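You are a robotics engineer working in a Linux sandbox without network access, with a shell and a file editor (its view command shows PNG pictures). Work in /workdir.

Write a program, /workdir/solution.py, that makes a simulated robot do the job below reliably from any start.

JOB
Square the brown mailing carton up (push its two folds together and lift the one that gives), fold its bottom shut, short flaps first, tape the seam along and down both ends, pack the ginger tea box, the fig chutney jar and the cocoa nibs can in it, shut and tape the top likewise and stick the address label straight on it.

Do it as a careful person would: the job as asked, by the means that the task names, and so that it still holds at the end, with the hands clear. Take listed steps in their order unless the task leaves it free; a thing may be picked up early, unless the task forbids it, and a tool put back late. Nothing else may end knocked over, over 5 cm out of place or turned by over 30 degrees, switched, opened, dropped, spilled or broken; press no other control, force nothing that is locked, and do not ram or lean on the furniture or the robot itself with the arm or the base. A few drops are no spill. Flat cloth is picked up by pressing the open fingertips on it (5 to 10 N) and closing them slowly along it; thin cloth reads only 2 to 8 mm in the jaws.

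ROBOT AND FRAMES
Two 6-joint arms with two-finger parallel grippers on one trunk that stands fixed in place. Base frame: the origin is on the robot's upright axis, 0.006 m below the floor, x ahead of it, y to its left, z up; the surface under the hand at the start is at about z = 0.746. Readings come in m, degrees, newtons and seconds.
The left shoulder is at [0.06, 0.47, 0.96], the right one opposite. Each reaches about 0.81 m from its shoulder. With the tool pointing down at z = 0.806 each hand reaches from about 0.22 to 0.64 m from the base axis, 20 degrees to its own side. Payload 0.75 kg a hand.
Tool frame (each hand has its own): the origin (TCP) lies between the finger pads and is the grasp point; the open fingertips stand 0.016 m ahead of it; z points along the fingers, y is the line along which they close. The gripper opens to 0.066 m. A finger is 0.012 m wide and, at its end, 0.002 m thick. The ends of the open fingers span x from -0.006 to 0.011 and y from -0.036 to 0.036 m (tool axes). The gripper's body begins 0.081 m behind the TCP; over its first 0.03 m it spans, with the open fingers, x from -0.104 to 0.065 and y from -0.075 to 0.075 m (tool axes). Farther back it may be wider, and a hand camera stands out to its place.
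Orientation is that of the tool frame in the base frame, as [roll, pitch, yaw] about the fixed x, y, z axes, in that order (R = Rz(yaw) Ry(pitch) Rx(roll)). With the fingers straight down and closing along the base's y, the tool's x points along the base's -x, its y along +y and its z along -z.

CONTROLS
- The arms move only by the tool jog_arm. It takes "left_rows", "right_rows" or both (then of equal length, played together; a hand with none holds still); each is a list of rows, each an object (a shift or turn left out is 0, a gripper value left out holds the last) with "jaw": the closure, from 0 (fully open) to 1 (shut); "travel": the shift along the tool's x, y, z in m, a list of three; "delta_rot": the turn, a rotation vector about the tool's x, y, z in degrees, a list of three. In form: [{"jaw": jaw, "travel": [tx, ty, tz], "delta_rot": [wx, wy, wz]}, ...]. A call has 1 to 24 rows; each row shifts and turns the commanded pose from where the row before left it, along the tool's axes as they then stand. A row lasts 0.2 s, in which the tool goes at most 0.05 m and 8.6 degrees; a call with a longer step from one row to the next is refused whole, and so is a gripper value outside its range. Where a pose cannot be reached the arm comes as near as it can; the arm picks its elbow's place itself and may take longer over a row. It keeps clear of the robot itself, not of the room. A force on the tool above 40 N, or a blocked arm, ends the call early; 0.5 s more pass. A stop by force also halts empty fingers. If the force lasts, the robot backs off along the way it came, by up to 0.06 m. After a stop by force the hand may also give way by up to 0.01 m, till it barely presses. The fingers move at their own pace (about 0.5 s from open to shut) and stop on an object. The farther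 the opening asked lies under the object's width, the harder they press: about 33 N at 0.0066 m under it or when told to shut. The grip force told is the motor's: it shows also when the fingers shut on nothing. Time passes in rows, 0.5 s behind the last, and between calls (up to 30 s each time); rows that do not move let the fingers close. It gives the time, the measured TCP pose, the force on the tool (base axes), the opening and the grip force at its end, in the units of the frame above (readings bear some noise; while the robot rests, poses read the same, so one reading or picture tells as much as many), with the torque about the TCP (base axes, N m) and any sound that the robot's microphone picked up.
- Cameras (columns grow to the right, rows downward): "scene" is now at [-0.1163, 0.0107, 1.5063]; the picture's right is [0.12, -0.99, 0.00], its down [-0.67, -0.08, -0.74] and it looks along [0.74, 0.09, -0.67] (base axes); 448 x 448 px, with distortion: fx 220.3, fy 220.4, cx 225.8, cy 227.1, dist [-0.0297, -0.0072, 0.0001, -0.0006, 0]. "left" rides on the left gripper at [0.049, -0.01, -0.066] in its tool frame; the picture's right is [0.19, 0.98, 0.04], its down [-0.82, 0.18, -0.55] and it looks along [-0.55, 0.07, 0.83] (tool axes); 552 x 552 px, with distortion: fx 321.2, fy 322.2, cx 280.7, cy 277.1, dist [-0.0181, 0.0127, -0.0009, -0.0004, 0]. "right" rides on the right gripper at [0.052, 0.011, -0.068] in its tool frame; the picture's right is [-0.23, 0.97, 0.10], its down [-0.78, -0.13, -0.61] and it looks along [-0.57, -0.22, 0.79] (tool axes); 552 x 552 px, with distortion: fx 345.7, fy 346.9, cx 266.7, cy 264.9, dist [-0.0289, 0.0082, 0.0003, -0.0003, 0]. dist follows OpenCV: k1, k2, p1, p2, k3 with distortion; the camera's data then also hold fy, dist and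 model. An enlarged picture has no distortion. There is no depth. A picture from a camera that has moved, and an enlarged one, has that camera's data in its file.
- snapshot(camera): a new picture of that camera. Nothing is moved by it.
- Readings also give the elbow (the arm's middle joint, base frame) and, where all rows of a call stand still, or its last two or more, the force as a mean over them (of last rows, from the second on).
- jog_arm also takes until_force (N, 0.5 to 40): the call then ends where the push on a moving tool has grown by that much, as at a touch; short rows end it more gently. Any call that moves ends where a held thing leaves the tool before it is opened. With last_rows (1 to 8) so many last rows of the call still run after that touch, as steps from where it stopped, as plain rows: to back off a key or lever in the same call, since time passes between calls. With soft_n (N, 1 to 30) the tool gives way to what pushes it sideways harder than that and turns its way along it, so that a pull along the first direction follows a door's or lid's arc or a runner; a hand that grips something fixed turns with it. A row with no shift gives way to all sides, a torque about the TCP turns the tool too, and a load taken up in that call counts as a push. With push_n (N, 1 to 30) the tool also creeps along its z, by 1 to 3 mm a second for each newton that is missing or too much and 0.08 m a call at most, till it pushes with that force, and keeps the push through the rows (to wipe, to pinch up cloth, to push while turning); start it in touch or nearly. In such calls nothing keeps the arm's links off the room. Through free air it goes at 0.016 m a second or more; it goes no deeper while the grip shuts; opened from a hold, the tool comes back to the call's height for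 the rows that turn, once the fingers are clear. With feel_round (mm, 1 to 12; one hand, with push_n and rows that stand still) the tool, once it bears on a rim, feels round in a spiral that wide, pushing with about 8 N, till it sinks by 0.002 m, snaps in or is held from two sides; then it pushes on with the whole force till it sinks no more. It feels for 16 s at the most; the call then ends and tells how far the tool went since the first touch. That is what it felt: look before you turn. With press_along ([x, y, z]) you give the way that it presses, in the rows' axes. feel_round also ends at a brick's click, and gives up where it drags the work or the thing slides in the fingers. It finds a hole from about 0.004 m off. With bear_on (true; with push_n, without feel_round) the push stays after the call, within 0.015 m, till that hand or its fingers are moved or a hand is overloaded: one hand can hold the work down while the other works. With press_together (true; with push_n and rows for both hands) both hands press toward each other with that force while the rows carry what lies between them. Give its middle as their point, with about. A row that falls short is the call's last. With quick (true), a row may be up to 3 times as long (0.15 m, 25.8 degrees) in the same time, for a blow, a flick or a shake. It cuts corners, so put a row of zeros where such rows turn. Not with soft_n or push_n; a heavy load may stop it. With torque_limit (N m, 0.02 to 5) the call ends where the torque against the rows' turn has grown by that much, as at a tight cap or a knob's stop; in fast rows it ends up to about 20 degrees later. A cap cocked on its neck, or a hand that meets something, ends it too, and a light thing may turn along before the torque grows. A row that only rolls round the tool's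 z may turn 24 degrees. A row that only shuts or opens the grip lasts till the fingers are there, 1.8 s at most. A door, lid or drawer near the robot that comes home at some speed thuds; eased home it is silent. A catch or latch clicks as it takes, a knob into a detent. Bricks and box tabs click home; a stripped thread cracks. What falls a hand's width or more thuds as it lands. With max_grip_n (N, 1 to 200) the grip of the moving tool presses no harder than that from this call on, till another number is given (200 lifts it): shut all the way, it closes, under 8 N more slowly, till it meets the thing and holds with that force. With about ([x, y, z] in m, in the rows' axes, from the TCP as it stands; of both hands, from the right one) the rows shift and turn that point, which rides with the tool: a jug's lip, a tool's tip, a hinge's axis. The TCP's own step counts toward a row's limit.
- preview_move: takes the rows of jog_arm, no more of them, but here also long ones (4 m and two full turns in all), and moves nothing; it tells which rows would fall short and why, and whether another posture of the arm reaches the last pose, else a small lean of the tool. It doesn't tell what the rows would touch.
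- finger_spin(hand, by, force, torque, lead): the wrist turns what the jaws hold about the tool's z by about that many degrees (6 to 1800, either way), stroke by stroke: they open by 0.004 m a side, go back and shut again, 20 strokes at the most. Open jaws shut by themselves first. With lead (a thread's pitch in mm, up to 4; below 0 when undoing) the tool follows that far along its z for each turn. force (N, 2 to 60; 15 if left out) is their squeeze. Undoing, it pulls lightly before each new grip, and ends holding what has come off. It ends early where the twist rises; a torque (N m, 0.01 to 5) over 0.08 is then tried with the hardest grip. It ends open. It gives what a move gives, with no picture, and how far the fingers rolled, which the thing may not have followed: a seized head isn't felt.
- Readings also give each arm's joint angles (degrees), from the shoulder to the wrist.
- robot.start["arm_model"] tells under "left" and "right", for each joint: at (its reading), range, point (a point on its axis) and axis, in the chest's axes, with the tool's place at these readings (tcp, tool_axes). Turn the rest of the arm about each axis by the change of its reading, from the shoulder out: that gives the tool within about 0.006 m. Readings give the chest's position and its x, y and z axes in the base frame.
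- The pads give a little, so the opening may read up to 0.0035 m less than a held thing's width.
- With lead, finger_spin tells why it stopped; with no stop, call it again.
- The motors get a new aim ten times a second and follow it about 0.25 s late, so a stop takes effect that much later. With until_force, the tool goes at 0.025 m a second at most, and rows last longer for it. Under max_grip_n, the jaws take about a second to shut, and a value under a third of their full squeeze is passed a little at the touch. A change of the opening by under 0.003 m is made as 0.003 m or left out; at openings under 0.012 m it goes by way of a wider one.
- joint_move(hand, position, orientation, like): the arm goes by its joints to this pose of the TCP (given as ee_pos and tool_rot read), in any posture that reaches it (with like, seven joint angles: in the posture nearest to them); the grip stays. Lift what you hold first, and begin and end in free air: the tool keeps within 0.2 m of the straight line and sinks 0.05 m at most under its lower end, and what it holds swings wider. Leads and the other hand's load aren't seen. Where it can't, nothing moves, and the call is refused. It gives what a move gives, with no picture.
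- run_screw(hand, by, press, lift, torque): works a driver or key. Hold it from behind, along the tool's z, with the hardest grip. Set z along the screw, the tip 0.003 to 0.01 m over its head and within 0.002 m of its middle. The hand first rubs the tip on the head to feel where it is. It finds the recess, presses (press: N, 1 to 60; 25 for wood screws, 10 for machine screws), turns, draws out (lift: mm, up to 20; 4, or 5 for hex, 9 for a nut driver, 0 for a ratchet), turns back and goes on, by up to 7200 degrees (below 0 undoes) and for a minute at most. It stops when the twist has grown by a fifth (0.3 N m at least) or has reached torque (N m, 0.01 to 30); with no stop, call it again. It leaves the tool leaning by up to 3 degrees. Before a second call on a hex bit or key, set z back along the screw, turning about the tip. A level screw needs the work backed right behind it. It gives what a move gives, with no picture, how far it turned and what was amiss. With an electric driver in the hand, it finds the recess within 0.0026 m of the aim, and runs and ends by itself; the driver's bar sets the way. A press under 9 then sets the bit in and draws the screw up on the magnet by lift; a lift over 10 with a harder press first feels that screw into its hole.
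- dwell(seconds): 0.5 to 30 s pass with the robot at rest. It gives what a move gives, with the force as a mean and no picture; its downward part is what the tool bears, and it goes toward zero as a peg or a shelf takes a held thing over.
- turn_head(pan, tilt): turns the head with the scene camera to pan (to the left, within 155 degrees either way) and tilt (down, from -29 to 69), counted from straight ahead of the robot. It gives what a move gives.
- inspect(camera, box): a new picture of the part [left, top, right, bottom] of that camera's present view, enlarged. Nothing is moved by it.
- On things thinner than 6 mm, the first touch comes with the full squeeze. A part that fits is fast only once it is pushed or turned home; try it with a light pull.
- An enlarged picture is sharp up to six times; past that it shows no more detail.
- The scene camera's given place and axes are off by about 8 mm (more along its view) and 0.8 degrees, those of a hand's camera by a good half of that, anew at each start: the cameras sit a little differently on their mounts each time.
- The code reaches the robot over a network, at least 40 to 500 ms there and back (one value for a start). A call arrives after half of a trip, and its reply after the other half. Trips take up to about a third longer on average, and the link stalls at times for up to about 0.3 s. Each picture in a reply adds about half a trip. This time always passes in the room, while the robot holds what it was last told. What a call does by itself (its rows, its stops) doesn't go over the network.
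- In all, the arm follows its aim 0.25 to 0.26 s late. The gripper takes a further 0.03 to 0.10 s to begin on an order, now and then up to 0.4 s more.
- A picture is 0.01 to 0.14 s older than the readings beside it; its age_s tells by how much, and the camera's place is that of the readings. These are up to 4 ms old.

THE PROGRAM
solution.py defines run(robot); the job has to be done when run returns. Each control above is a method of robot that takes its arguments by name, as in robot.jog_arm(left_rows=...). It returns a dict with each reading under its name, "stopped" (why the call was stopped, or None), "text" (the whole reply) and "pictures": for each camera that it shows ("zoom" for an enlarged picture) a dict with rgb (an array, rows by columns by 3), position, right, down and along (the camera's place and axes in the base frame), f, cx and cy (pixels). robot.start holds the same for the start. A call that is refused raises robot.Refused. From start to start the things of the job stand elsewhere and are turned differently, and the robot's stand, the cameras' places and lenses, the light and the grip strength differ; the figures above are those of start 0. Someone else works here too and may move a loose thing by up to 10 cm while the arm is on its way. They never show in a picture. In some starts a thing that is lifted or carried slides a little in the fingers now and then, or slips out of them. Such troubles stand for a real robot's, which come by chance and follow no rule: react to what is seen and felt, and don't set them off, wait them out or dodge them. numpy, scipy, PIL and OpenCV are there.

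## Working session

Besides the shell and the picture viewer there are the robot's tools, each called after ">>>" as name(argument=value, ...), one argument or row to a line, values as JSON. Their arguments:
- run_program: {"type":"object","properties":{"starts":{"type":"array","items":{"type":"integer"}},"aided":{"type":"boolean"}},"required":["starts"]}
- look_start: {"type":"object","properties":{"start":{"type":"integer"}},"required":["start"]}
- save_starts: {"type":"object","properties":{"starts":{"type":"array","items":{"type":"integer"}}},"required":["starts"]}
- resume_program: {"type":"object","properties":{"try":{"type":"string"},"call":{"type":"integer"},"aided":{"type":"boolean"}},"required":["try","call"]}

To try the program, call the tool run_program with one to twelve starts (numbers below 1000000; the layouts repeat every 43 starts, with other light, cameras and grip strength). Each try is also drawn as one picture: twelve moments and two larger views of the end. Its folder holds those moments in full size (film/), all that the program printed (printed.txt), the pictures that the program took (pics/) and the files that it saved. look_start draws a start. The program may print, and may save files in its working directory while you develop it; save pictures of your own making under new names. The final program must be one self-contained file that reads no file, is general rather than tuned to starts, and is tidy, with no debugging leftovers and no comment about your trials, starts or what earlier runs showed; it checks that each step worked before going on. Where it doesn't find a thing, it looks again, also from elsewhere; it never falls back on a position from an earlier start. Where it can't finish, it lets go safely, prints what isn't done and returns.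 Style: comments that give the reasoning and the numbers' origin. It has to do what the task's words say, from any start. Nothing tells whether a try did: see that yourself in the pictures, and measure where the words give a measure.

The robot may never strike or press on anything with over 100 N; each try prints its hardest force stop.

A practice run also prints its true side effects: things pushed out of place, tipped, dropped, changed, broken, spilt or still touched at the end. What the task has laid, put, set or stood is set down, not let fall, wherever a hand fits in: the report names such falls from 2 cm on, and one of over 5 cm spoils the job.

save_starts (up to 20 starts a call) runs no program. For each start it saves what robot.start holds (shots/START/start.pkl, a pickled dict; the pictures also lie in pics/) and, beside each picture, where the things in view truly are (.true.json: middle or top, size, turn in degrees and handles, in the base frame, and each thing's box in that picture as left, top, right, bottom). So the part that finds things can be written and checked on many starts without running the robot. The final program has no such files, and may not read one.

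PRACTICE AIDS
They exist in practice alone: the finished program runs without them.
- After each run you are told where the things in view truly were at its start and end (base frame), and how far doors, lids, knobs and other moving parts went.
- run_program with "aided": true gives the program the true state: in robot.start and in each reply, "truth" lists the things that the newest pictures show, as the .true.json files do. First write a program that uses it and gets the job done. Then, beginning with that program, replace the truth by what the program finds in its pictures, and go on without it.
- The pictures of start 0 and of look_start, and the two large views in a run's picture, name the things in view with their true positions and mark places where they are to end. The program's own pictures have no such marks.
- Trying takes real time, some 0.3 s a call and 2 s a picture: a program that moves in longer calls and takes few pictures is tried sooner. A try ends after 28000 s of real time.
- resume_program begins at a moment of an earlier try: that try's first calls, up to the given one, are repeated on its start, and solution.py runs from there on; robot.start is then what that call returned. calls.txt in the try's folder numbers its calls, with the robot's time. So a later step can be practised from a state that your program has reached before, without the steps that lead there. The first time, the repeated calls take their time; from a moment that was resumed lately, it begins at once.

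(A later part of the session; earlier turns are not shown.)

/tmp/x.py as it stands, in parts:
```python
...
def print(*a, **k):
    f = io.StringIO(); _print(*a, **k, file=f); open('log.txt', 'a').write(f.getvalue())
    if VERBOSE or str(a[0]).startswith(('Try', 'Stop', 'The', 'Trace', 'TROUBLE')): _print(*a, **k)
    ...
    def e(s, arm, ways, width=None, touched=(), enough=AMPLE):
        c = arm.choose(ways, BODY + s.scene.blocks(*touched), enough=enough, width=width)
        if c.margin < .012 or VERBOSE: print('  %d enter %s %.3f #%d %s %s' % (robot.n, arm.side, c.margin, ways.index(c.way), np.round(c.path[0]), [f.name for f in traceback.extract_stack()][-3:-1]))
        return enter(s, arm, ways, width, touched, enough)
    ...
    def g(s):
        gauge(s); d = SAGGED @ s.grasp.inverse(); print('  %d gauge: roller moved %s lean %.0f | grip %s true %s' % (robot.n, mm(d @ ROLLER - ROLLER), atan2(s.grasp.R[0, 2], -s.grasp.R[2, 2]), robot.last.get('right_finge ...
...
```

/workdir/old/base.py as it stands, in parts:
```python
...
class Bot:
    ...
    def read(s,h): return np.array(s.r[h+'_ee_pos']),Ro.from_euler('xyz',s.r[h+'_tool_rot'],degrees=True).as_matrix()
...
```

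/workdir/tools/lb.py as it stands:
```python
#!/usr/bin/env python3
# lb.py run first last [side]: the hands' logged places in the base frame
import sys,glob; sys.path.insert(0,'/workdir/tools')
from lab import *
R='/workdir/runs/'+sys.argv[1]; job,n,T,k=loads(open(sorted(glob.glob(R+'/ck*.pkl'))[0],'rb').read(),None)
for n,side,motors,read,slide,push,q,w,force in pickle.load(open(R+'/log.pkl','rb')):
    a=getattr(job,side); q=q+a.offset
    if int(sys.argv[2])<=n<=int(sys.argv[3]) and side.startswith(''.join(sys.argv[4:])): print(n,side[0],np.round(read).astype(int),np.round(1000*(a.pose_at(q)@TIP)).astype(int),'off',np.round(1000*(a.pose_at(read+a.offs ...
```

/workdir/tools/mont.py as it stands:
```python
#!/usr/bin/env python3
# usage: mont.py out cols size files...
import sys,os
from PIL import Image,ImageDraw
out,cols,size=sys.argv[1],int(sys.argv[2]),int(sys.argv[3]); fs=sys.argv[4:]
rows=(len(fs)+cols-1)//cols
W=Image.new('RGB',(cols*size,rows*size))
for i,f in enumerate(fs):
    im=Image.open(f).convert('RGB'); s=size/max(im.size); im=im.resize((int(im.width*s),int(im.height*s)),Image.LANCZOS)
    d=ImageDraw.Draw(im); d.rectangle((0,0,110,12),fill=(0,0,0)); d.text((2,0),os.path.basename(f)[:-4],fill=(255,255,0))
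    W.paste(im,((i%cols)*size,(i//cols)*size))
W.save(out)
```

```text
start 98: the program ran to its end; ended at 1332 s after 480 calls; force stops 1, the hardest at 60 N; side effects: none; picture: runs/103_start98/film.png
truly, at the start (base frame, m): brown mailing carton middle [0.359, -0.319, 0.734], turned -117.0 degrees; ginger tea box middle [0.256, -0.047, 0.764], turned -100.0 degrees; brown mailing carton inside top [0.32, -0.299, 0.811], turned -117.0 degrees; fig chutney jar middle [0.384, -0.118, 0.766], turned -82.0 degrees; cocoa nibs can middle [0.393, 0.036, 0.767], turned -140.0 degrees; address label middle [0.536, -0.073, 0.808], turned -88.0 degrees; brown mailing carton back wall middle [0.291, -0.453, 0.743], turned to 178.0 degrees (shut 90.0, open 0.0); brown mailing carton back top flap middle [0.37, -0.493, 0.743], turned to 0.0 degrees (shut 90.0, open 0.0); brown mailing carton back bottom flap middle [0.212, -0.412, 0.743], turned to 0.0 degrees (shut 90.0, open 0.0); brown mailing carton left bottom flap middle [0.3, -0.249, 0.741], turned to 0.0 degrees (shut 90.0, open 0.0); brown mailing carton front top flap middle [0.438, -0.36, 0.734], turned to 0.0 degrees (shut 90.0, open 0.0); brown mailing carton front bottom flap middle [0.28, -0.279, 0.734], turned to 0.0 degrees (shut 90.0, open 0.0); label feeder middle [0.562, -0.072, 0.77], turned -88.0 degrees; brown mailing carton left wall middle [0.375, -0.288, 0.741], turned to 2.0 degrees (shut 90.0, open 0.0); brown mailing carton left top flap middle [0.451, -0.327, 0.741], turned to 0.0 degrees (shut 90.0, open 0.0); red tape gun middle [0.335, -0.728, 0.762], turned -10.0 degrees
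truly, at the end (base frame, m): brown mailing carton middle [0.42, -0.194, 0.785], turned -74.0 degrees; ginger tea box middle [0.365, -0.238, 0.77], turned 3.0 degrees; fig chutney jar middle [0.3, -0.203, 0.771], turned 134.0 degrees; cocoa nibs can middle [0.35, -0.166, 0.774], turned -117.0 degrees; address label middle [0.328, -0.222, 0.837], turned -161.0 degrees; red tape gun middle [0.336, -0.73, 0.762], turned -12.0 degrees
truly, parts that move: brown mailing carton back wall turns from 90 (shut) to 0 (open) degrees: 178 at the start, 51.8 to 178 on the way, 90.2 at the end; brown mailing carton back top flap turns from 90 (shut) to 0 (open) degrees: 0 at the start, -0.2 to 90.3 on the way, 90.2 at the end; brown mailing carton back bottom flap turns from 90 (shut) to 0 (open) degrees: 0 at the start, 0 to 90.3 on the way, 90 at the end; brown mailing carton left bottom flap turns from 90 (shut) to 0 (open) degrees: 0 at the start, 0 to 93.1 on the way, 89.7 at the end; brown mailing carton front top flap turns from 90 (shut) to 0 (open) degrees: 0 at the start, 0 to 90.3 on the way, 90.2 at the end; brown mailing carton front bottom flap turns from 90 (shut) to 0 (open) degrees: 0 at the start, 0 to 90.3 on the way, 90 at the end; brown mailing carton left wall turns from 90 (shut) to 0 (open) degrees: 2 at the start, 2 to 128.2 on the way, 89.8 at the end; brown mailing carton left top flap turns from 90 (shut) to 0 (open) degrees: 0 at the start, 0 to 94.2 on the way, 89.9 at the end
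TROUBLE n=234 tape: the tape has not run in one piece
Trying again, as the tape has not run in one piece.
Trying again, as a move was stopped: stopped in row 1 (right hand): the force on the tool passed its limit at 60 N (the readings are from after the stop); the commanded pose is now the measured one.
The end

start 99: the program ran to its end; ended at 995 s after 340 calls; force stops 1, the hardest at 40 N; side effects: the hand isn't clear of parcel; picture: runs/103_start99/film.png
truly, at the start (base frame, m): brown mailing carton middle [0.471, -0.221, 0.749], turned -104.0 degrees; ginger tea box middle [0.244, 0.085, 0.779], turned -78.0 degrees; brown mailing carton inside top [0.428, -0.211, 0.825], turned -104.0 degrees; fig chutney jar middle [0.371, -0.006, 0.78], turned -87.0 degrees; cocoa nibs can middle [0.335, 0.126, 0.786], turned -60.0 degrees; address label middle [0.485, 0.119, 0.822], turned -91.0 degrees; label feeder middle [0.511, 0.119, 0.784], turned -91.0 degrees; brown mailing carton left bottom flap middle [0.397, -0.167, 0.755], turned to 0.0 degrees (shut 90.0, open 0.0); brown mailing carton back bottom flap middle [0.349, -0.346, 0.758], turned to 0.0 degrees (shut 90.0, open 0.0); brown mailing carton front bottom flap middle [0.385, -0.2, 0.749], turned to 0.0 degrees (shut 90.0, open 0.0); brown mailing carton back wall middle [0.435, -0.367, 0.758], turned to 178.0 degrees (shut 90.0, open 0.0); brown mailing carton left wall middle [0.479, -0.187, 0.755], turned to 2.0 degrees (shut 90.0, open 0.0); brown mailing carton back top flap middle [0.522, -0.388, 0.758], turned to 0.0 degrees (shut 90.0, open 0.0); brown mailing carton left top flap middle [0.562, -0.207, 0.755], turned to 0.0 degrees (shut 90.0, open 0.0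); brown mailing carton front top flap middle [0.557, -0.242, 0.749], turned to 0.0 degrees (shut 90.0, open 0.0)
truly, at the end (base frame, m): brown mailing carton middle [0.401, 0.053, 0.799], turned -53.0 degrees; ginger tea box middle [0.242, 0.113, 0.779], turned 33.0 degrees; brown mailing carton inside top [0.34, 0.006, 0.755], turned -53.0 degrees; fig chutney jar middle [0.618, -0.377, 0.78], turned -48.0 degrees; cocoa nibs can middle [0.599, -0.474, 0.786], turned -91.0 degrees; address label middle [0.485, 0.119, 0.822], turned -91.0 degrees; brown mailing carton left wall middle [0.273, 0.095, 0.799], turned to 89.9 degrees (shut 90.0, open 0.0); brown mailing carton left bottom flap middle [0.296, 0.065, 0.752], turned to 89.8 degrees (shut 90.0, open 0.0); brown mailing carton front bottom flap middle [0.371, 0.03, 0.749], turned to 90.1 degrees (shut 90.0, open 0.0); brown mailing carton left top flap middle [0.272, 0.096, 0.884], turned to -0.6 degrees (shut 90.0, open 0.0); label feeder middle [0.511, 0.119, 0.784], turned -91.0 degrees; brown mailing carton front top flap middle [0.401, 0.052, 0.888], turned to 1.2 degrees (shut 90.0, open 0.0); brown mailing carton right bottom flap middle [0.384, -0.053, 0.752], turned to 89.8 degrees (shut 90.0, open 0.0); brown mailing carton back wall middle [0.279, -0.04, 0.799], turned to 90.1 degrees (shut 90.0, open 0.0); brown mailing carton back top flap middle [0.292, -0.03, 0.884], turned to 25.5 degrees (shut 90.0, open 0.0); brown mailing carton right wall middle [0.407, -0.083, 0.799], turned to 89.9 degrees (shut 90.0, open 0.0)
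truly, parts that move: brown mailing carton left bottom flap turns from 90 (shut) to 0 (open) degrees: 0 at the start, 0 to 96.4 on the way, 89.8 at the end; brown mailing carton back bottom flap turns from 90 (shut) to 0 (open) degrees: 0 at the start, 0 to 90.3 on the way, 90.1 at the end; brown mailing carton front bottom flap turns from 90 (shut) to 0 (open) degrees: 0 at the start, 0 to 90.7 on the way, 90.1 at the end; brown mailing carton back wall turns from 90 (shut) to 0 (open) degrees: 178 at the start, 45 to 178 on the way, 90.1 at the end; brown mailing carton left wall turns from 90 (shut) to 0 (open) degrees: 2 at the start, 2 to 135 on the way, 89.9 at the end; brown mailing carton back top flap turns from 90 (shut) to 0 (open) degrees: 0 at the start, -0.3 to 49 on the way, 25.5 at the end; brown mailing carton left top flap turns from 90 (shut) to 0 (open) degrees: 0 at the start, -8.4 to 0 on the way, -0.6 at the end; brown mailing carton front top flap turns from 90 (shut) to 0 (open) degrees: 0 at the start, -0.5 to 4.3 on the way, 1.2 at the end
TROUBLE n=270 pack pick trace _logged_play play: a move was stopped: stopped in row 15 (right hand): the force on the tool passed its limit at 40 N (the readings are from after the stop); the commanded pose is now the measured one
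Trying again, as a move was stopped: stopped in row 15 (right hand): the force on the tool passed its limit at 40 N (the readings are from after the stop); the commanded pose is now the measured one.
TROUBLE n=300 pack pick hover enter: the right hand has no room or no reach for its way
Trying again, as the right hand has no room or no reach for its way.
TROUBLE n=320 pack bring pick grip: the jaws did not close on the ginger tea box
Trying again, as the jaws did not close on the ginger tea box.
TROUBLE n=340 pack bring pick grip: the jaws did not close on the ginger tea box
Stopped in 7 pack the ginger tea box

start 101: the program ran to its end; ended at 1308 s after 401 calls; force stops 0; side effects: none; picture: runs/103_start101/film.png
truly, at the start (base frame, m): brown mailing carton middle [0.38, -0.234, 0.745], turned -98.0 degrees; ginger tea box middle [0.264, 0.061, 0.772], turned -89.0 degrees; brown mailing carton inside top [0.335, -0.228, 0.822], turned -98.0 degrees; fig chutney jar middle [0.365, 0.007, 0.776], turned -82.0 degrees; cocoa nibs can middle [0.34, 0.11, 0.781], turned -89.0 degrees; address label middle [0.498, 0.045, 0.818], turned -118.0 degrees; label feeder middle [0.521, 0.033, 0.781], turned -118.0 degrees; brown mailing carton back top flap middle [0.447, -0.395, 0.754], turned to 0.0 degrees (shut 90.0, open 0.0); brown mailing carton back wall middle [0.359, -0.382, 0.754], turned to 178.0 degrees (shut 90.0, open 0.0); brown mailing carton front top flap middle [0.468, -0.246, 0.745], turned to 0.0 degrees (shut 90.0, open 0.0); carton leaflet middle [0.648, -0.298, 0.876], turned -97.0 degrees; brown mailing carton back bottom flap middle [0.271, -0.37, 0.754], turned to 0.0 degrees (shut 90.0, open 0.0); brown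 mailing carton left top flap middle [0.469, -0.211, 0.751], turned to 0.0 degrees (shut 90.0, open 0.0); brown mailing carton left wall middle [0.384, -0.199, 0.751], turned to 2.0 degrees (shut 90.0, open 0.0); brown mailing carton left bottom flap middle [0.3, -0.187, 0.751], turned to 0.0 degrees (shut 90.0, open 0.0); brown mailing carton front bottom flap middle [0.292, -0.222, 0.745], turned to 0.0 degrees (shut 90.0, open 0.0)
truly, at the end (base frame, m): brown mailing carton middle [0.437, -0.192, 0.796], turned -75.0 degrees; ginger tea box middle [0.395, -0.245, 0.779], turned 12.0 degrees; fig chutney jar middle [0.338, -0.206, 0.781], turned -89.0 degrees; cocoa nibs can middle [0.382, -0.178, 0.788], turned -75.0 degrees; address label middle [0.342, -0.22, 0.848], turned -164.0 degrees; red tape gun middle [0.295, -0.699, 0.772], turned -65.0 degrees
truly, parts that move: brown mailing carton back top flap turns from 90 (shut) to 0 (open) degrees: 0 at the start, 0 to 90.7 on the way, 90.2 at the end; brown mailing carton back wall turns from 90 (shut) to 0 (open) degrees: 178 at the start, 50.8 to 178 on the way, 92.1 at the end; brown mailing carton front top flap turns from 90 (shut) to 0 (open) degrees: 0 at the start, -0.8 to 90.3 on the way, 90.2 at the end; brown mailing carton back bottom flap turns from 90 (shut) to 0 (open) degrees: 0 at the start, -1.5 to 90.3 on the way, 90 at the end; brown mailing carton left top flap turns from 90 (shut) to 0 (open) degrees: 0 at the start, 0 to 95.4 on the way, 89.9 at the end; brown mailing carton left wall turns from 90 (shut) to 0 (open) degrees: 2 at the start, 2 to 129.2 on the way, 87.9 at the end; brown mailing carton left bottom flap turns from 90 (shut) to 0 (open) degrees: 0 at the start,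 0 to 95.9 on the way, 89.7 at the end; brown mailing carton front bottom flap turns from 90 (shut) to 0 (open) degrees: 0 at the start, -1.5 to 90.5 on the way, 90 at the end
The end

start 103: the program ran to its end; ended at 809 s after 251 calls; force stops 0; side effects: none; picture: runs/103_start103/film.png
truly, at the start (base frame, m): brown mailing carton middle [0.414, -0.112, 0.744], turned -89.0 degrees; ginger tea box middle [0.217, 0.195, 0.774], turned -88.0 degrees; brown mailing carton inside top [0.369, -0.113, 0.821], turned -89.0 degrees; fig chutney jar middle [0.298, 0.149, 0.776], turned -53.0 degrees; cocoa nibs can middle [0.287, 0.214, 0.782], turned -131.0 degrees; address label middle [0.42, 0.239, 0.818], turned -100.0 degrees; brown mailing carton left bottom flap middle [0.328, -0.079, 0.751], turned to 0.0 degrees (shut 90.0, open 0.0); brown mailing carton front bottom flap middle [0.325, -0.114, 0.744], turned to 0.0 degrees (shut 90.0, open 0.0); brown mailing carton left wall middle [0.413, -0.077, 0.751], turned to 2.0 degrees (shut 90.0, open 0.0); label feeder middle [0.446, 0.235, 0.78], turned -100.0 degrees; brown mailing carton left top flap middle [0.498, -0.075, 0.751], turned to 0.0 degrees (shut 90.0, open 0.0); brown mailing carton back bottom flap middle [0.329, -0.264, 0.754], turned to 0.0 degrees (shut 90.0, open 0.0); brown mailing carton front top flap middle [0.503, -0.11, 0.744], turned to 0.0 degrees (shut 90.0, open 0.0); brown mailing carton back wall middle [0.418, -0.262, 0.754], turned to 178.0 degrees (shut 90.0, open 0.0); brown mailing carton back top flap middle [0.506, -0.26, 0.754], turned to 0.0 degrees (shut 90.0, open 0.0); carton leaflet middle [0.681, -0.133, 0.875], turned -99.0 degrees
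truly, at the end (base frame, m): brown mailing carton middle [0.438, -0.179, 0.795], turned -72.0 degrees; ginger tea box middle [0.216, 0.195, 0.774], turned -88.0 degrees; fig chutney jar middle [0.259, -0.478, 0.776], turned 4.0 degrees; cocoa nibs can middle [0.238, -0.001, 0.782], turned 28.0 degrees; address label middle [0.42, 0.239, 0.818], turned -100.0 degrees; label feeder middle [0.446, 0.235, 0.78], turned -100.0 degrees; brown mailing carton right top flap middle [0.4, -0.309, 0.88], turned to -0.0 degrees (shut 90.0, open 0.0); red tape gun middle [0.54, -0.586, 0.772], turned -10.0 degrees
truly, parts that move: brown mailing carton left bottom flap turns from 90 (shut) to 0 (open) degrees: 0 at the start, 0 to 94.9 on the way, 89.8 at the end; brown mailing carton front bottom flap turns from 90 (shut) to 0 (open) degrees: 0 at the start, 0 to 90.3 on the way, 90.1 at the end; brown mailing carton left wall turns from 90 (shut) to 0 (open) degrees: 2 at the start, 2 to 134.1 on the way, 89.9 at the end; brown mailing carton left top flap turns from 90 (shut) to 0 (open) degrees: 0 at the start, 0 to 0 on the way, -0 at the end; brown mailing carton back bottom flap turns from 90 (shut) to 0 (open) degrees: 0 at the start, 0 to 90.3 on the way, 90.1 at the end; brown mailing carton front top flap turns from 90 (shut) to 0 (open) degrees: 0 at the start, -0.4 to 4 on the way, 1.1 at the end; brown mailing carton back wall turns from 90 (shut) to 0 (open) degrees: 178 at the start, 45.9 to 178 on the way, 90.1 at the end; brown mailing carton back top flap turns from 90 (shut) to 0 (open) degrees: 0 at the start, 0 to 1.6 on the way, 0 at the end
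TROUBLE n=231 pack bring bring pick trace _logged_play play: an arm could not follow its way
Trying again, as an arm could not follow its way.
TROUBLE n=239 pack bring: no hand can take the ginger tea box
Trying again, as no hand can take the ginger tea box.
TROUBLE n=245 pack bring: no hand can take the ginger tea box
Trying again, as no hand can take the ginger tea box.
TROUBLE n=251 pack bring: no hand can take the ginger tea box
Stopped in 7 pack the ginger tea box

start 104: the program ran to its end; ended at 1331 s after 461 calls; force stops 0; side effects: none; picture: runs/103_start104/film.png
truly, at the start (base frame, m): brown mailing carton middle [0.461, -0.124, 0.733], turned -82.0 degrees; ginger tea box middle [0.249, 0.167, 0.76], turned -53.0 degrees; brown mailing carton inside top [0.417, -0.13, 0.809], turned -82.0 degrees; fig chutney jar middle [0.386, 0.117, 0.764], turned -69.0 degrees; cocoa nibs can middle [0.36, 0.197, 0.769], turned -66.0 degrees; address label middle [0.468, 0.205, 0.806], turned -74.0 degrees; brown mailing carton left bottom flap middle [0.372, -0.101, 0.739], turned to 0.0 degrees (shut 90.0, open 0.0); brown mailing carton front bottom flap middle [0.373, -0.137, 0.733], turned to 0.0 degrees (shut 90.0, open 0.0); brown mailing carton left wall middle [0.456, -0.089, 0.739], turned to 2.0 degrees (shut 90.0, open 0.0); brown mailing carton back bottom flap middle [0.395, -0.285, 0.742], turned to 0.0 degrees (shut 90.0, open 0.0); brown mailing carton left top flap middle [0.54, -0.077, 0.739], turned to 0.0 degrees (shut 90.0, open 0.0); brown mailing carton back wall middle [0.483, -0.272, 0.742], turned to 178.0 degrees (shut 90.0, open 0.0); brown mailing carton front top flap middle [0.549, -0.111, 0.733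], turned to 0.0 degrees (shut 90.0, open 0.0); label feeder middle [0.493, 0.212, 0.768], turned -74.0 degrees; brown mailing carton back top flap middle [0.571, -0.259, 0.742], turned to 0.0 degrees (shut 90.0, open 0.0)
truly, at the end (base frame, m): brown mailing carton middle [0.459, -0.167, 0.783], turned -71.0 degrees; ginger tea box middle [0.406, -0.216, 0.766], turned 6.0 degrees; fig chutney jar middle [0.337, -0.186, 0.77], turned 59.0 degrees; cocoa nibs can middle [0.383, -0.145, 0.776], turned -40.0 degrees; address label middle [0.371, -0.204, 0.836], turned -160.0 degrees; label feeder middle [0.493, 0.212, 0.768], turned -74.0 degrees
truly, parts that move: brown mailing carton left bottom flap turns from 90 (shut) to 0 (open) degrees: 0 at the start, 0 to 95.8 on the way, 89.7 at the end; brown mailing carton front bottom flap turns from 90 (shut) to 0 (open) degrees: 0 at the start, 0 to 90.3 on the way, 90 at the end; brown mailing carton left wall turns from 90 (shut) to 0 (open) degrees: 2 at the start, 2 to 135 on the way, 87.5 at the end; brown mailing carton back bottom flap turns from 90 (shut) to 0 (open) degrees: 0 at the start, -0.9 to 90.3 on the way, 90 at the end; brown mailing carton left top flap turns from 90 (shut) to 0 (open) degrees: 0 at the start, 0 to 93.1 on the way, 89.9 at the end; brown mailing carton back wall turns from 90 (shut) to 0 (open) degrees: 178 at the start, 45 to 178 on the way, 92.5 at the end; brown mailing carton front top flap turns from 90 (shut) to 0 (open) degrees: 0 at the start, -0.6 to 90.3 on the way, 90.2 at the end; brown mailing carton back top flap turns from 90 (shut) to 0 (open) degrees: 0 at the start, -0.6 to 90.4 on the way, 90.2 at the end
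TROUBLE n=201 tape lay_strip: the tape does not stick
Trying again, as the tape does not stick.
The end

start 105: the program ran to its end; ended at 406 s after 144 calls; force stops 0; side effects: the hand isn't clear of gift tea; picture: runs/103_start105/film.png
truly, at the start (base frame, m): brown mailing carton middle [0.461, -0.109, 0.746], turned -83.0 degrees; ginger tea box middle [0.222, 0.075, 0.772], turned -75.0 degrees; brown mailing carton inside top [0.417, -0.115, 0.823], turned -83.0 degrees; fig chutney jar middle [0.374, 0.06, 0.777], turned -68.0 degrees; cocoa nibs can middle [0.301, 0.202, 0.78], turned -50.0 degrees; address label middle [0.461, 0.185, 0.819], turned -83.0 degrees; brown mailing carton back bottom flap middle [0.393, -0.269, 0.755], turned to 0.0 degrees (shut 90.0, open 0.0); label feeder middle [0.487, 0.189, 0.782], turned -83.0 degrees; brown mailing carton front bottom flap middle [0.373, -0.12, 0.746], turned to 0.0 degrees (shut 90.0, open 0.0); brown mailing carton left bottom flap middle [0.373, -0.085, 0.752], turned to 0.0 degrees (shut 90.0, open 0.0); brown mailing carton back wall middle [0.481, -0.257, 0.755], turned to 178.0 degrees (shut 90.0, open 0.0); brown mailing carton left wall middle [0.457, -0.074, 0.752], turned to 2.0 degrees (shut 90.0, open 0.0); brown mailing carton back top flap middle [0.569, -0.246, 0.755], turned to 0.0 degrees (shut 90.0, open 0.0); brown mailing carton front top flap middle [0.549, -0.097, 0.746], turned to 0.0 degrees (shut 90.0, open 0.0); brown mailing carton left top flap middle [0.541, -0.063, 0.752], turned to 0.0 degrees (shut 90.0, open 0.0); red tape gun middle [0.491, -0.475, 0.773], turned 48.0 degrees
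truly, at the end (base frame, m): brown mailing carton middle [0.461, -0.109, 0.746], turned -83.0 degrees; ginger tea box middle [0.222, 0.074, 0.772], turned -75.0 degrees; brown mailing carton inside top [0.417, -0.115, 0.823], turned -83.0 degrees; fig chutney jar middle [0.374, 0.06, 0.777], turned -68.0 degrees; cocoa nibs can middle [0.514, 0.076, 0.78], turned -29.0 degrees; address label middle [0.461, 0.185, 0.819], turned -83.0 degrees; brown mailing carton left bottom flap middle [0.373, -0.085, 0.752], turned to 0.0 degrees (shut 90.0, open 0.0); brown mailing carton front bottom flap middle [0.373, -0.12, 0.746], turned to 0.0 degrees (shut 90.0, open 0.0); brown mailing carton left wall middle [0.457, -0.074, 0.752], turned to 2.0 degrees (shut 90.0, open 0.0); label feeder middle [0.487, 0.189, 0.782], turned -83.0 degrees; brown mailing carton left top flap middle [0.541, -0.063, 0.752], turned to 0.0 degrees (shut 90.0, open 0.0); brown mailing carton front top flap middle [0.549, -0.097, 0.746], turned to 0.0 degrees (shut 90.0, open 0.0); brown mailing carton back bottom flap middle [0.393, -0.269, 0.755], turned to 0.0 degrees (shut 90.0, open 0.0); brown mailing carton back wall middle [0.481, -0.257, 0.755], turned to 178.0 degrees (shut 90.0, open 0.0); red tape gun middle [0.493, -0.497, 0.773], turned 48.0 degrees
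truly, parts that move: brown mailing carton back bottom flap turns from 90 (shut) to 0 (open) degrees: 0 at the start, 0 to 0 on the way, 0 at the end; brown mailing carton front bottom flap turns from 90 (shut) to 0 (open) degrees: 0 at the start, 0 to 0 on the way, 0 at the end; brown mailing carton left bottom flap turns from 90 (shut) to 0 (open) degrees: 0 at the start, 0 to 0 on the way, 0 at the end; brown mailing carton back wall turns from 90 (shut) to 0 (open) degrees: 178 at the start, 178 to 178 on the way, 178 at the end; brown mailing carton left wall turns from 90 (shut) to 0 (open) degrees: 2 at the start, 2 to 2 on the way, 2 at the end; brown mailing carton back top flap turns from 90 (shut) to 0 (open) degrees: 0 at the start, 0 to 0 on the way, 0 at the end; brown mailing carton front top flap turns from 90 (shut) to 0 (open) degrees: 0 at the start, 0 to 0 on the way, 0 at the end; brown mailing carton left top flap turns from 90 (shut) to 0 (open) degrees: 0 at the start, 0 to 0 on the way, 0 at the end
TROUBLE n=100 square_up make_room clear bring pick grip: the jaws did not close on the ginger tea box
Trying again, as the jaws did not close on the ginger tea box.
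TROUBLE n=114 square_up make_room clear bring pick grip: the jaws did not close on the ginger tea box
Trying again, as the jaws did not close on the ginger tea box.
TROUBLE n=129 square_up make_room clear bring pick grip: the jaws did not close on the ginger tea box
Trying again, as the jaws did not close on the ginger tea box.
TROUBLE n=144 square_up make_room clear bring pick grip: the jaws did not close on the ginger tea box
Stopped in 1 square the carton up
```

```bash
cd /workdir; ls -la runs/103_start86 | head -20; cat runs/103_start86/printed.txt | tail; tail -4 runs/103_start86/calls.txt; tail -3 runs/103_start86/log.txt; sed -n 52,57p runs/103_start89/calls.txt;  sed -n 52,57p runs/099_start86/calls.txt
```

```text
total 1576
drwxr-xr-x   4 agent agent    4096 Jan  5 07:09 .
drwxr-xr-x 155 agent agent    4096 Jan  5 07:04 ..
-rw-r--r--   1 agent agent     986 Jan  1  1970 calls.txt
drwxr-xr-x   2 agent agent    4096 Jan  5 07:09 film
-rw-r--r--   1 agent agent 1226086 Jan  1  1970 film.png
-rw-r--r--   1 agent agent   76446 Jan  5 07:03 fit010_flat_carton.jpg
-rw-r--r--   1 agent agent   76913 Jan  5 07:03 fit011_flat_carton.jpg
-rw-r--r--   1 agent agent   78017 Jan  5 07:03 fit012_flat_carton.jpg
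-rw-r--r--   1 agent agent     390 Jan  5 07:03 log.txt
drwxr-xr-x   2 agent agent    4096 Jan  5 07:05 pics
-rw-r--r--   1 agent agent       0 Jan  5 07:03 printed.txt
-rw-r--r--   1 agent agent  120029 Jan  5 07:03 solution.py
51 137.6 s inspect
52 143.3 s jog_arm
53 148.9 s jog_arm
54 150.8 s jog_arm
        true tilt 0 yaw -112.0 mid [ 0.454 -0.186  0.752] 
  12 look flat_carton q0.46 (0.427 -0.494 -90) moved [0 1] 
        true tilt 0 yaw -112.0 mid [ 0.454 -0.186  0.752] 
52 136.4 s jog_arm
53 141.8 s jog_arm
54 143.6 s jog_arm
55 143.6 s inspect
56 144.0 s inspect
57 144.4 s inspect
52 143.7 s jog_arm
53 149.3 s jog_arm
54 151.1 s jog_arm
55 163.5 s inspect
56 163.9 s inspect
57 164.3 s inspect
```

```bash
cd /workdir && grep -A16 "^== 1 " runs/103_start105/log.txt | cut -c1-170; echo; grep -A12 "^== 7" runs/103_start103/log.txt | cut -c1-200; echo; grep -A30 "^== 7" runs/103_start99/log.txt | grep -v "^Trying" | cut -c1-150
```

```text
== 1 square the carton up n=65 t=147
  66 look flat_carton q0.89 (0.465 -0.106 -82) moved [1 0] 
        true tilt 0 yaw -83.0 mid [ 0.471 -0.183  0.75 ] 
  spot (0.320 -0.215 -80) 0.003 ['gin', 'coc', 'fig'] 13s
  spot (0.345 -0.121 -90) 0.013 ['gin', 'fig'] 2s
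  68 look tape_gun(hand) q0.80 (0.492 -0.476 49) moved [-2 -2]  err [ 1 -1] 1 
  69 grip right off [-1 -1  0] width 21.8
  76 gauge: roller moved [ 2  0 -5] lean 38 | grip 26.8 true h[1 1 1] slope 112 side -5 roller [ 284 -140  184] wall [-33  -3]
  82 look tape_gun(hand) q0.78 (0.492 -0.497 47) moved [-1  2]  err [-1  0] -1 
  86 look can(hand) q0.98 (0.305 0.204 -90) moved [0 0] width=0.0568 height=0.07 err [4 2] -0 [0.054, 0.054, 0.071]
  87 grip left off [-2  0  0] width 53.6
  94 look can(hand) q0.97 (0.518 0.079 -70) moved [-2 -1] width=0.0566 height=0.07 err [4 3] -0 [0.054, 0.054, 0.071]
  95 enter left 0.010 #12 [-50.  28.  88. -28.  79.  34.] ['pick', 'hover']
  97 look tea_box(hand) q0.93 (0.225 0.077 -75) moved [0 0] length=0.0901 width=0.0474 height=0.0554 err [3 2] -0 [0.09, 0.048, 0.056]
  98 grip left off [-2  1  0] width 65.9
TROUBLE n=100 square_up make_room clear bring pick grip: the jaws did not close on the ginger tea box
Trying again, as the jaws did not close on the ginger tea box.

== 7 pack the ginger tea box n=211 t=694
  215 look can(hand) q0.88 (0.287 0.215 -90) moved [-8 -6] width=0.0528 height=0.063 err [0 1] 0 [0.05, 0.05, 0.078]
  216 grip left off [-2  0  1] width 49.5
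  218 enter left 0.008 #415 [-69.  33.  72.  -0.  75. 162.] ['bring', 'put_down']
  225 look can(hand) q0.87 (0.234 0.002 129) moved [-6  2] width=0.0554 height=0.0673 err [-4  3] -0 [0.05, 0.05, 0.078]
  226 enter left 0.004 #13 [-43.  18. 106. 159. -79.  54.] ['pick', 'hover']
  229 look tea_box(hand) q0.94 (0.211 0.198 -88) moved [-8  0] length=0.0915 width=0.0483 height=0.0574 err [-6  3] -0 [0.088, 0.047, 0.063]
   TXT 230 left hand out of reach, approached as far as the arm can: row 7 (row 7: the arm would meet the robot's body; short by 0.011 m and 0.0 degrees)
TROUBLE n=231 pack bring bring pick trace _logged_play play: an arm could not follow its way
Trying again, as an arm could not follow its way.
TROUBLE n=239 pack bring: no hand can take the ginger tea box
Trying again, as no hand can take the ginger tea box.
TROUBLE n=245 pack bring: no hand can take the ginger tea box

== 7 pack the ginger tea box n=240 t=750
  245 look tea_box(hand) q0.68 (0.258 0.240 75) moved [-2 -5] length=0.0973 width=0.0479 height=0.0647 err [-1 -7] -0 [0.088, 0.048, 0.064]
  246 grip left off [-1  2 -1] width 47.1
  253 look tea_box(hand) q0.62 (0.299 -0.014 63) moved [-1  6] length=0.0878 width=0.048 height=0.0631 err [-1 -2] -0 [0.088, 0.048, 0.064]
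  254 look tea_box q0.67 (0.303 -0.016 63) moved [3 4] length=0.0898 width=0.0473 height=0.0564 err [ 3 -4] 0 [0.088, 0.048, 0.064]
  255 look tea_box q0.68 (0.302 -0.016 63) moved [-1  0] length=0.0895 width=0.0455 height=0.0559 err [ 2 -4] 0 [0.088, 0.048, 0.064]
  256 enter right 0.010 #0 [62. 19. 99.  1. 36. -2.] ['pick', 'hover']
  259 look tea_box(hand) q0.60 (0.299 -0.018 63) moved [-3 -2] length=0.0979 width=0.0489 height=0.0609 err [-1 -6] -0 [0.088, 0.048, 0.064]
  260 look tea_box q0.58 (0.304 -0.017 63) moved [ 2 -2] length=0.0889 width=0.052 height=0.059 err [ 4 -5] 0 [0.088, 0.048, 0.064]
  261 look tea_box q0.51 (0.301 -0.016 63) moved [-3  2] length=0.0895 width=0.0442 height=0.0586 err [ 1 -4] -0 [0.088, 0.048, 0.064]
  265 look tea_box q0.66 (0.303 -0.016 63) moved [1 0] length=0.0889 width=0.0473 height=0.0572 err [ 3 -4] 0 [0.088, 0.048, 0.064]
  266 look tea_box q0.64 (0.303 -0.016 63) moved [1 0] length=0.09 width=0.0478 height=0.0564 err [ 3 -4] 0 [0.088, 0.048, 0.064]
  267 look tea_box q0.65 (0.303 -0.016 62) moved [-1  0] length=0.0896 width=0.0475 height=0.0571 err [ 3 -4] -1 [0.088, 0.048, 0.064]
   TXT 270 stopped in row 15 (right hand): the force on the tool passed its limit at 40 N (the readings are from after the stop); the commanded pose i
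TROUBLE n=270 pack pick trace _logged_play play: a move was stopped: stopped in row 15 (right hand): the force on the tool passed its limit at 40 N (t
  281 look tea_box(hand) q0.31 (0.291 -0.003 63) moved [-12  13] length=0.098 width=0.0385 height=0.0681 err [  7 -61] 22 [0.088, 0.048, 0.064]
  282 look tea_box q0.62 (0.351 -0.014 96) moved [48  2] length=0.0752 width=0.039 height=0.0521 err [ 67 -72] 55 [0.088, 0.048, 0.064]
  283 look tea_box q0.65 (0.354 -0.014 96) moved [3 0] length=0.0751 width=0.0389 height=0.052 err [ 70 -72] 55 [0.088, 0.048, 0.064]
  287 look tea_box q-0.00 (0.291 -0.018 67) moved [-12  -2] length=0.0962 width=0.0472 height=0.052 err [  7 -76] 26 [0.088, 0.048, 0.064]
  288 look tea_box q0.58 (0.285 0.055 40) moved [-17  71] length=0.0889 width=0.0478 height=0.0599 err [ 1 -3] -1 [0.088, 0.048, 0.064]
  289 look tea_box q0.61 (0.285 0.055 41) moved [0 0] length=0.0873 width=0.0476 height=0.0613 err [ 1 -3] -0 [0.088, 0.048, 0.064]
  292 look tea_box(hand) q-0.01 (0.263 0.060 48) moved [-22   6] length=0.0975 width=0.0436 height=0.0699 err [  7 -35] 15 [0.088, 0.048, 0.064]
  293 look tea_box q0.60 (0.251 0.089 33) moved [-34  34] length=0.098 width=0.048 height=0.0578 err [-5 -6] -0 [0.088, 0.048, 0.064]
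  294 look tea_box q0.57 (0.257 0.093 33) moved [6 4] length=0.0902 width=0.0473 height=0.0576 err [ 1 -2] 0 [0.088, 0.048, 0.064]
  298 look tea_box q0.23 (0.287 0.069 37) moved [ 2 14] length=0.0826 width=0.038 height=0.0531 err [ 45 -44] 4 [0.088, 0.048, 0.064]
  299 look tea_box q0.61 (0.355 0.171 19) moved [ 70 116] length=0.0845 width=0.0435 height=0.0662 err [113  58] -14 [0.088, 0.048, 0.064]
  300 look tea_box q0.62 (0.369 0.177 19) moved [14  6] length=0.0842 width=0.0458 height=0.0524 err [127  64] -14 [0.088, 0.048, 0.064]
  300 enter right -0.005 #10 [63. 51. 50.  2. 40. 50.] ['pick', 'hover']
TROUBLE n=300 pack pick hover enter: the right hand has no room or no reach for its way
```

```bash
cd /workdir && cat /sys/fs/cgroup/memory.max /sys/fs/cgroup/memory.peak /sys/fs/cgroup/memory.events 2>/dev/null | tr '\n' ' '; free -m | head -2; dmesg 2>/dev/null | tail -3; grep -B4 "TROUBLE n=93\|TROUBLE n=107" runs/103_start97/log.txt | cut -c1-150 | grep -v "TXT\|TROU"; tools/mont.py /tmp/m.png 4 320 runs/103_start99/fit{245,253,259,267,281,282,288,292}_tea_box.jpg
```

```text
               total        used        free      shared  buff/cache   available
Mem:            3984         369        3319          13         532        3615
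  90 look tea_box(hand) q0.84 (0.232 0.100 -54) moved [  7 -15] length=0.075 width=0.045 height=0.0561 err [  7 -12] -1 [0.091, 0.042, 0.064]
  90 enter left -0.000 #8 [-53.   6. 123. -34.  37.  23.] ['pick', 'hover']
  92 look tea_box(hand) q0.82 (0.233 0.102 -54) moved [0 2] length=0.0754 width=0.0446 height=0.0558 err [  8 -10] -1 [0.091, 0.042, 0.064]
--
  101 enter right 0.010 #5 [67. 46. 53. -3. 63.  8.] ['pick', 'hover']
  104 look can(hand) q0.97 (0.311 0.107 -90) moved [-1  0] width=0.0537 height=0.0651 err [1 3] -0 [0.051, 0.051, 0.067]
  105 grip right off [ 0 -2 -1] width 50.5
```

View /tmp/m.png

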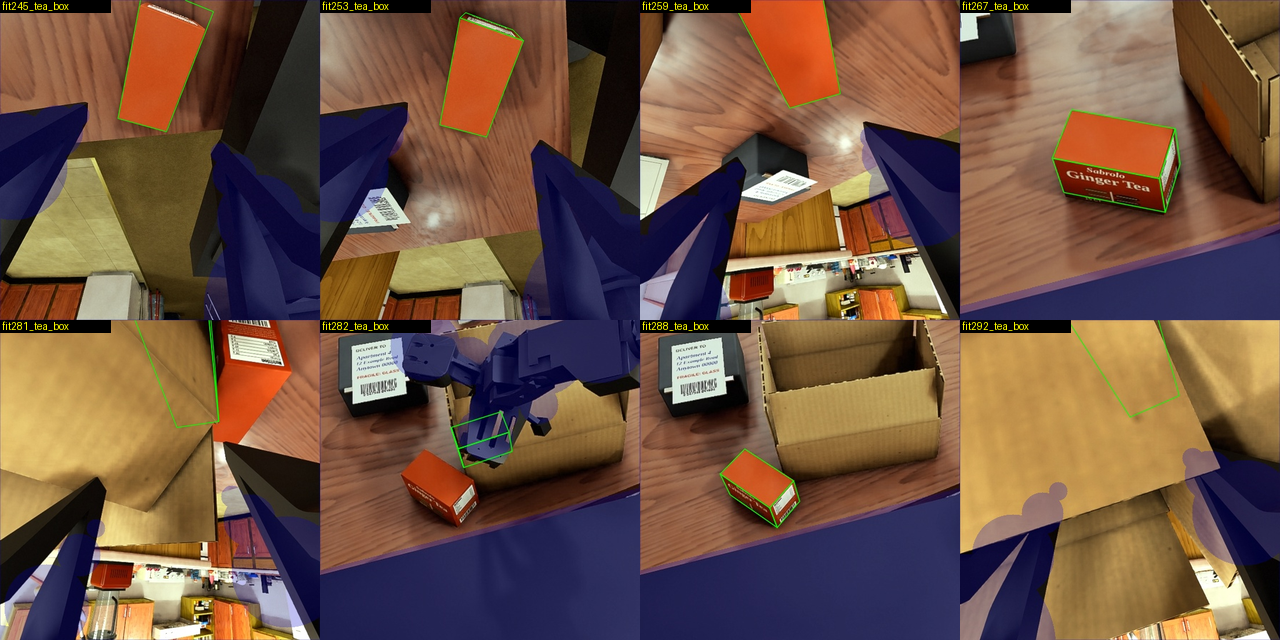

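```bash
cd /workdir && sed -n 1,72p src/3_pictures.py | grep -n -i -A22 "def tints" ; tools/lb.py 103_start99 255 280 r | cut -c1-150; grep -A2 "^== 6" runs/103_start99/log.txt | cut -c1-110
```

```text
45:    def tints(self):
46-        red, green, blue = cv2.split(cv2.blur(np.float32(self.rgb), (5, 5)) + 1)
47-        return np.dstack([green / red, blue / green, np.maximum(red, blue)])
48-
49-    def likeness(self, colour, pixels):
50-        """From 0 to 1, how well the pixels pass for one of COLOURS."""
51-        at = self.index(pixels)
52-        beyond = (self.tints[at] - np.clip(self.tints[at], *COLOURS[colour])) / (.1, .12, 30)
53-        return np.where(self.hidden[at], .7, np.exp(-(beyond ** 2).sum(-1)))
54-
55-    @functools.cached_property
56-    def edges(self):
57-        """For each direction and pixel, how far off the nearest faint and the nearest clear edge
58-        of that direction lie. Hue counts double, as shadows and glints have none."""
59-        lab = cv2.cvtColor(np.float32(self.rgb) / 255, cv2.COLOR_RGB2Lab) * np.float32([1, 2, 1.5])
60-        lab = cv2.GaussianBlur(lab, (0, 0), 1)
61-        across, down = (cv2.Sobel(lab, -1, *order) for order in ((1, 0), (0, 1)))
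62-        a, b = (cv2.GaussianBlur(part.sum(2), (0, 0), 1.5)
63-                for part in (2 * across * down, across ** 2 - down ** 2))
64-        direction = np.degrees(np.arctan2(a, b)) / 2 + 90
65-        found = [cv2.Canny(np.int16(10 * across), np.int16(10 * down), limit, 1.5 * limit, L2gradient=True)
66-                 for limit in (70, 200)]
67-        return np.array([np.dstack([cv2.distanceTransform(np.uint8((edge == 0) | (abs(wrapped(direction - angle, 180)) > 17)),
258 r [62 19 99  1 34 -2] [299 -21 888] off [ 3 -3  1] P [0 0 0] F [2 2 5]
264 r [-43 -18 105   0  92 -42] [ 247 -650 1064] off [ 2 -2  0] P [0 0 0] F [ 1 -1  5]
270 r [62 27 96  0 23 -1] [323  16 852] off [0 0 0] P [0 0 0] F [0 3 1]
271 r [62 19 95  0 31  0] [318   6 909] off [ 0  1 11] P [0 0 0] F [ 0 -1 -8]
277 r [-43 -19 105   0  92 -42] [ 247 -650 1064] off [ 2 -1  1] P [0 0 0] F [ 7 -6  5]
280 r [ 68  18  98 -21  35  15] [293 -17 881] off [ 6  7 27] P [0 0 0] F [ 5  8 20]
== 6 set it upright n=231 t=728
  234 look lying_carton q0.74 (0.325 -0.221 -75) moved [0 0] skew=88.9
        true tilt 0 yaw -76.0 mid [ 0.327 -0.219  0.826] bbf=90 btf=-0 bw=90 fbf=90 ftf=1 lbf=90 ltf=-0 lw=90 
```

```bash
cd /workdir && grep -n -B3 -A4 "^COLOURS" src/3_pictures.py; cat > /tmp/t.py <<'E'
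exec(open('tools/lab.py').read())
import glob
# tints on the tea box top, from the saved start pictures
import json
o=[]
for d in sorted(glob.glob('runs/09[29]_*')+glob.glob('runs/103_*')):
    for f in sorted(glob.glob(d+'/fit*_tea_box.jpg'))[:2]:
        im=cv2.imread(f)[...,::-1]; g=(im[...,1]>200)&(im[...,0]<110)&(im[...,2]<90)
        if g.sum()<50: continue
        hull=cv2.convexHull(np.argwhere(g)[:,::-1].astype(np.int32)); m=np.zeros(g.shape,np.uint8); cv2.fillPoly(m,[hull],1); m=cv2.erode(m,np.ones((15,15)))>0
        r,gr,b=cv2.split(cv2.blur(np.float32(im),(5,5))+1); t=np.dstack([gr/r,b/gr,r])[m]; t=t[(t[:,0]<.6)]; t=t[t[:,2]>np.percentile(t[:,2],60)] if len(t) else t
        if len(t): o.append((*np.round(np.median(t,0),2),d[5:]+f[-20:-12]))
o.sort(); print(*o[:3],*o[-5:],sep='\n'); o.sort(key=lambda e:e[1]); print(*o[:4],*o[-3:],sep='\n')
E
OMP_NUM_THREADS=1 python3 /tmp/t.py 2>&1 | sed 's/np.float32//g'
```

```text
3-# Light and colour cast vary so much that the table can have the hue of the tea box or of the
4-# jar's lid. So things are found by their outlines, and a colour only has to be plausible:
5-# these are generous ranges of green / red, blue / green and brightness.
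6:COLOURS = {'red': ((0, .55, 60), (.6, 1.5, 255)), 'yellow': ((.72, 0, 100), (1.15, .7, 255)),
7-           'pale': ((.78, .78, 100), (1.25, 1.3, 255)), 'dark': ((.65, .65, 0), (2, 2, 130))}
8-DIRECTIONS = 12
9-
10-
((0.32), (0.52), (255.04), '099_start1022/fit069')
((0.32), (0.71), (224.44), '103_start1033/fit229')
((0.32), (0.73), (234.06), '103_start1033/fit062')
((0.47), (0.71), (203.96), '103_start922/fit097')
((0.49), (0.71), (239.16), '103_start1055/fit062')
((0.49), (0.82), (217.28), '103_start1044/fit062')
((0.49), (0.82), (220.04), '103_start1044/fit097')
((0.52), (0.71), (247.96), '103_start1055/fit097')
((0.45), (0.44), (223.48), '103_start999/fit082')
((0.32), (0.52), (255.04), '099_start1022/fit069')
((0.41), (0.56), (246.92), '103_start955/fit062')
((0.43), (0.56), (242.12), '103_start977/fit062')
((0.38), (0.87), (227.24), '099_start966/fit062')
((0.38), (0.87), (227.28), '092_start966/fit062')
((0.37), (0.9), (220.0), '092_start966/fit092')
```

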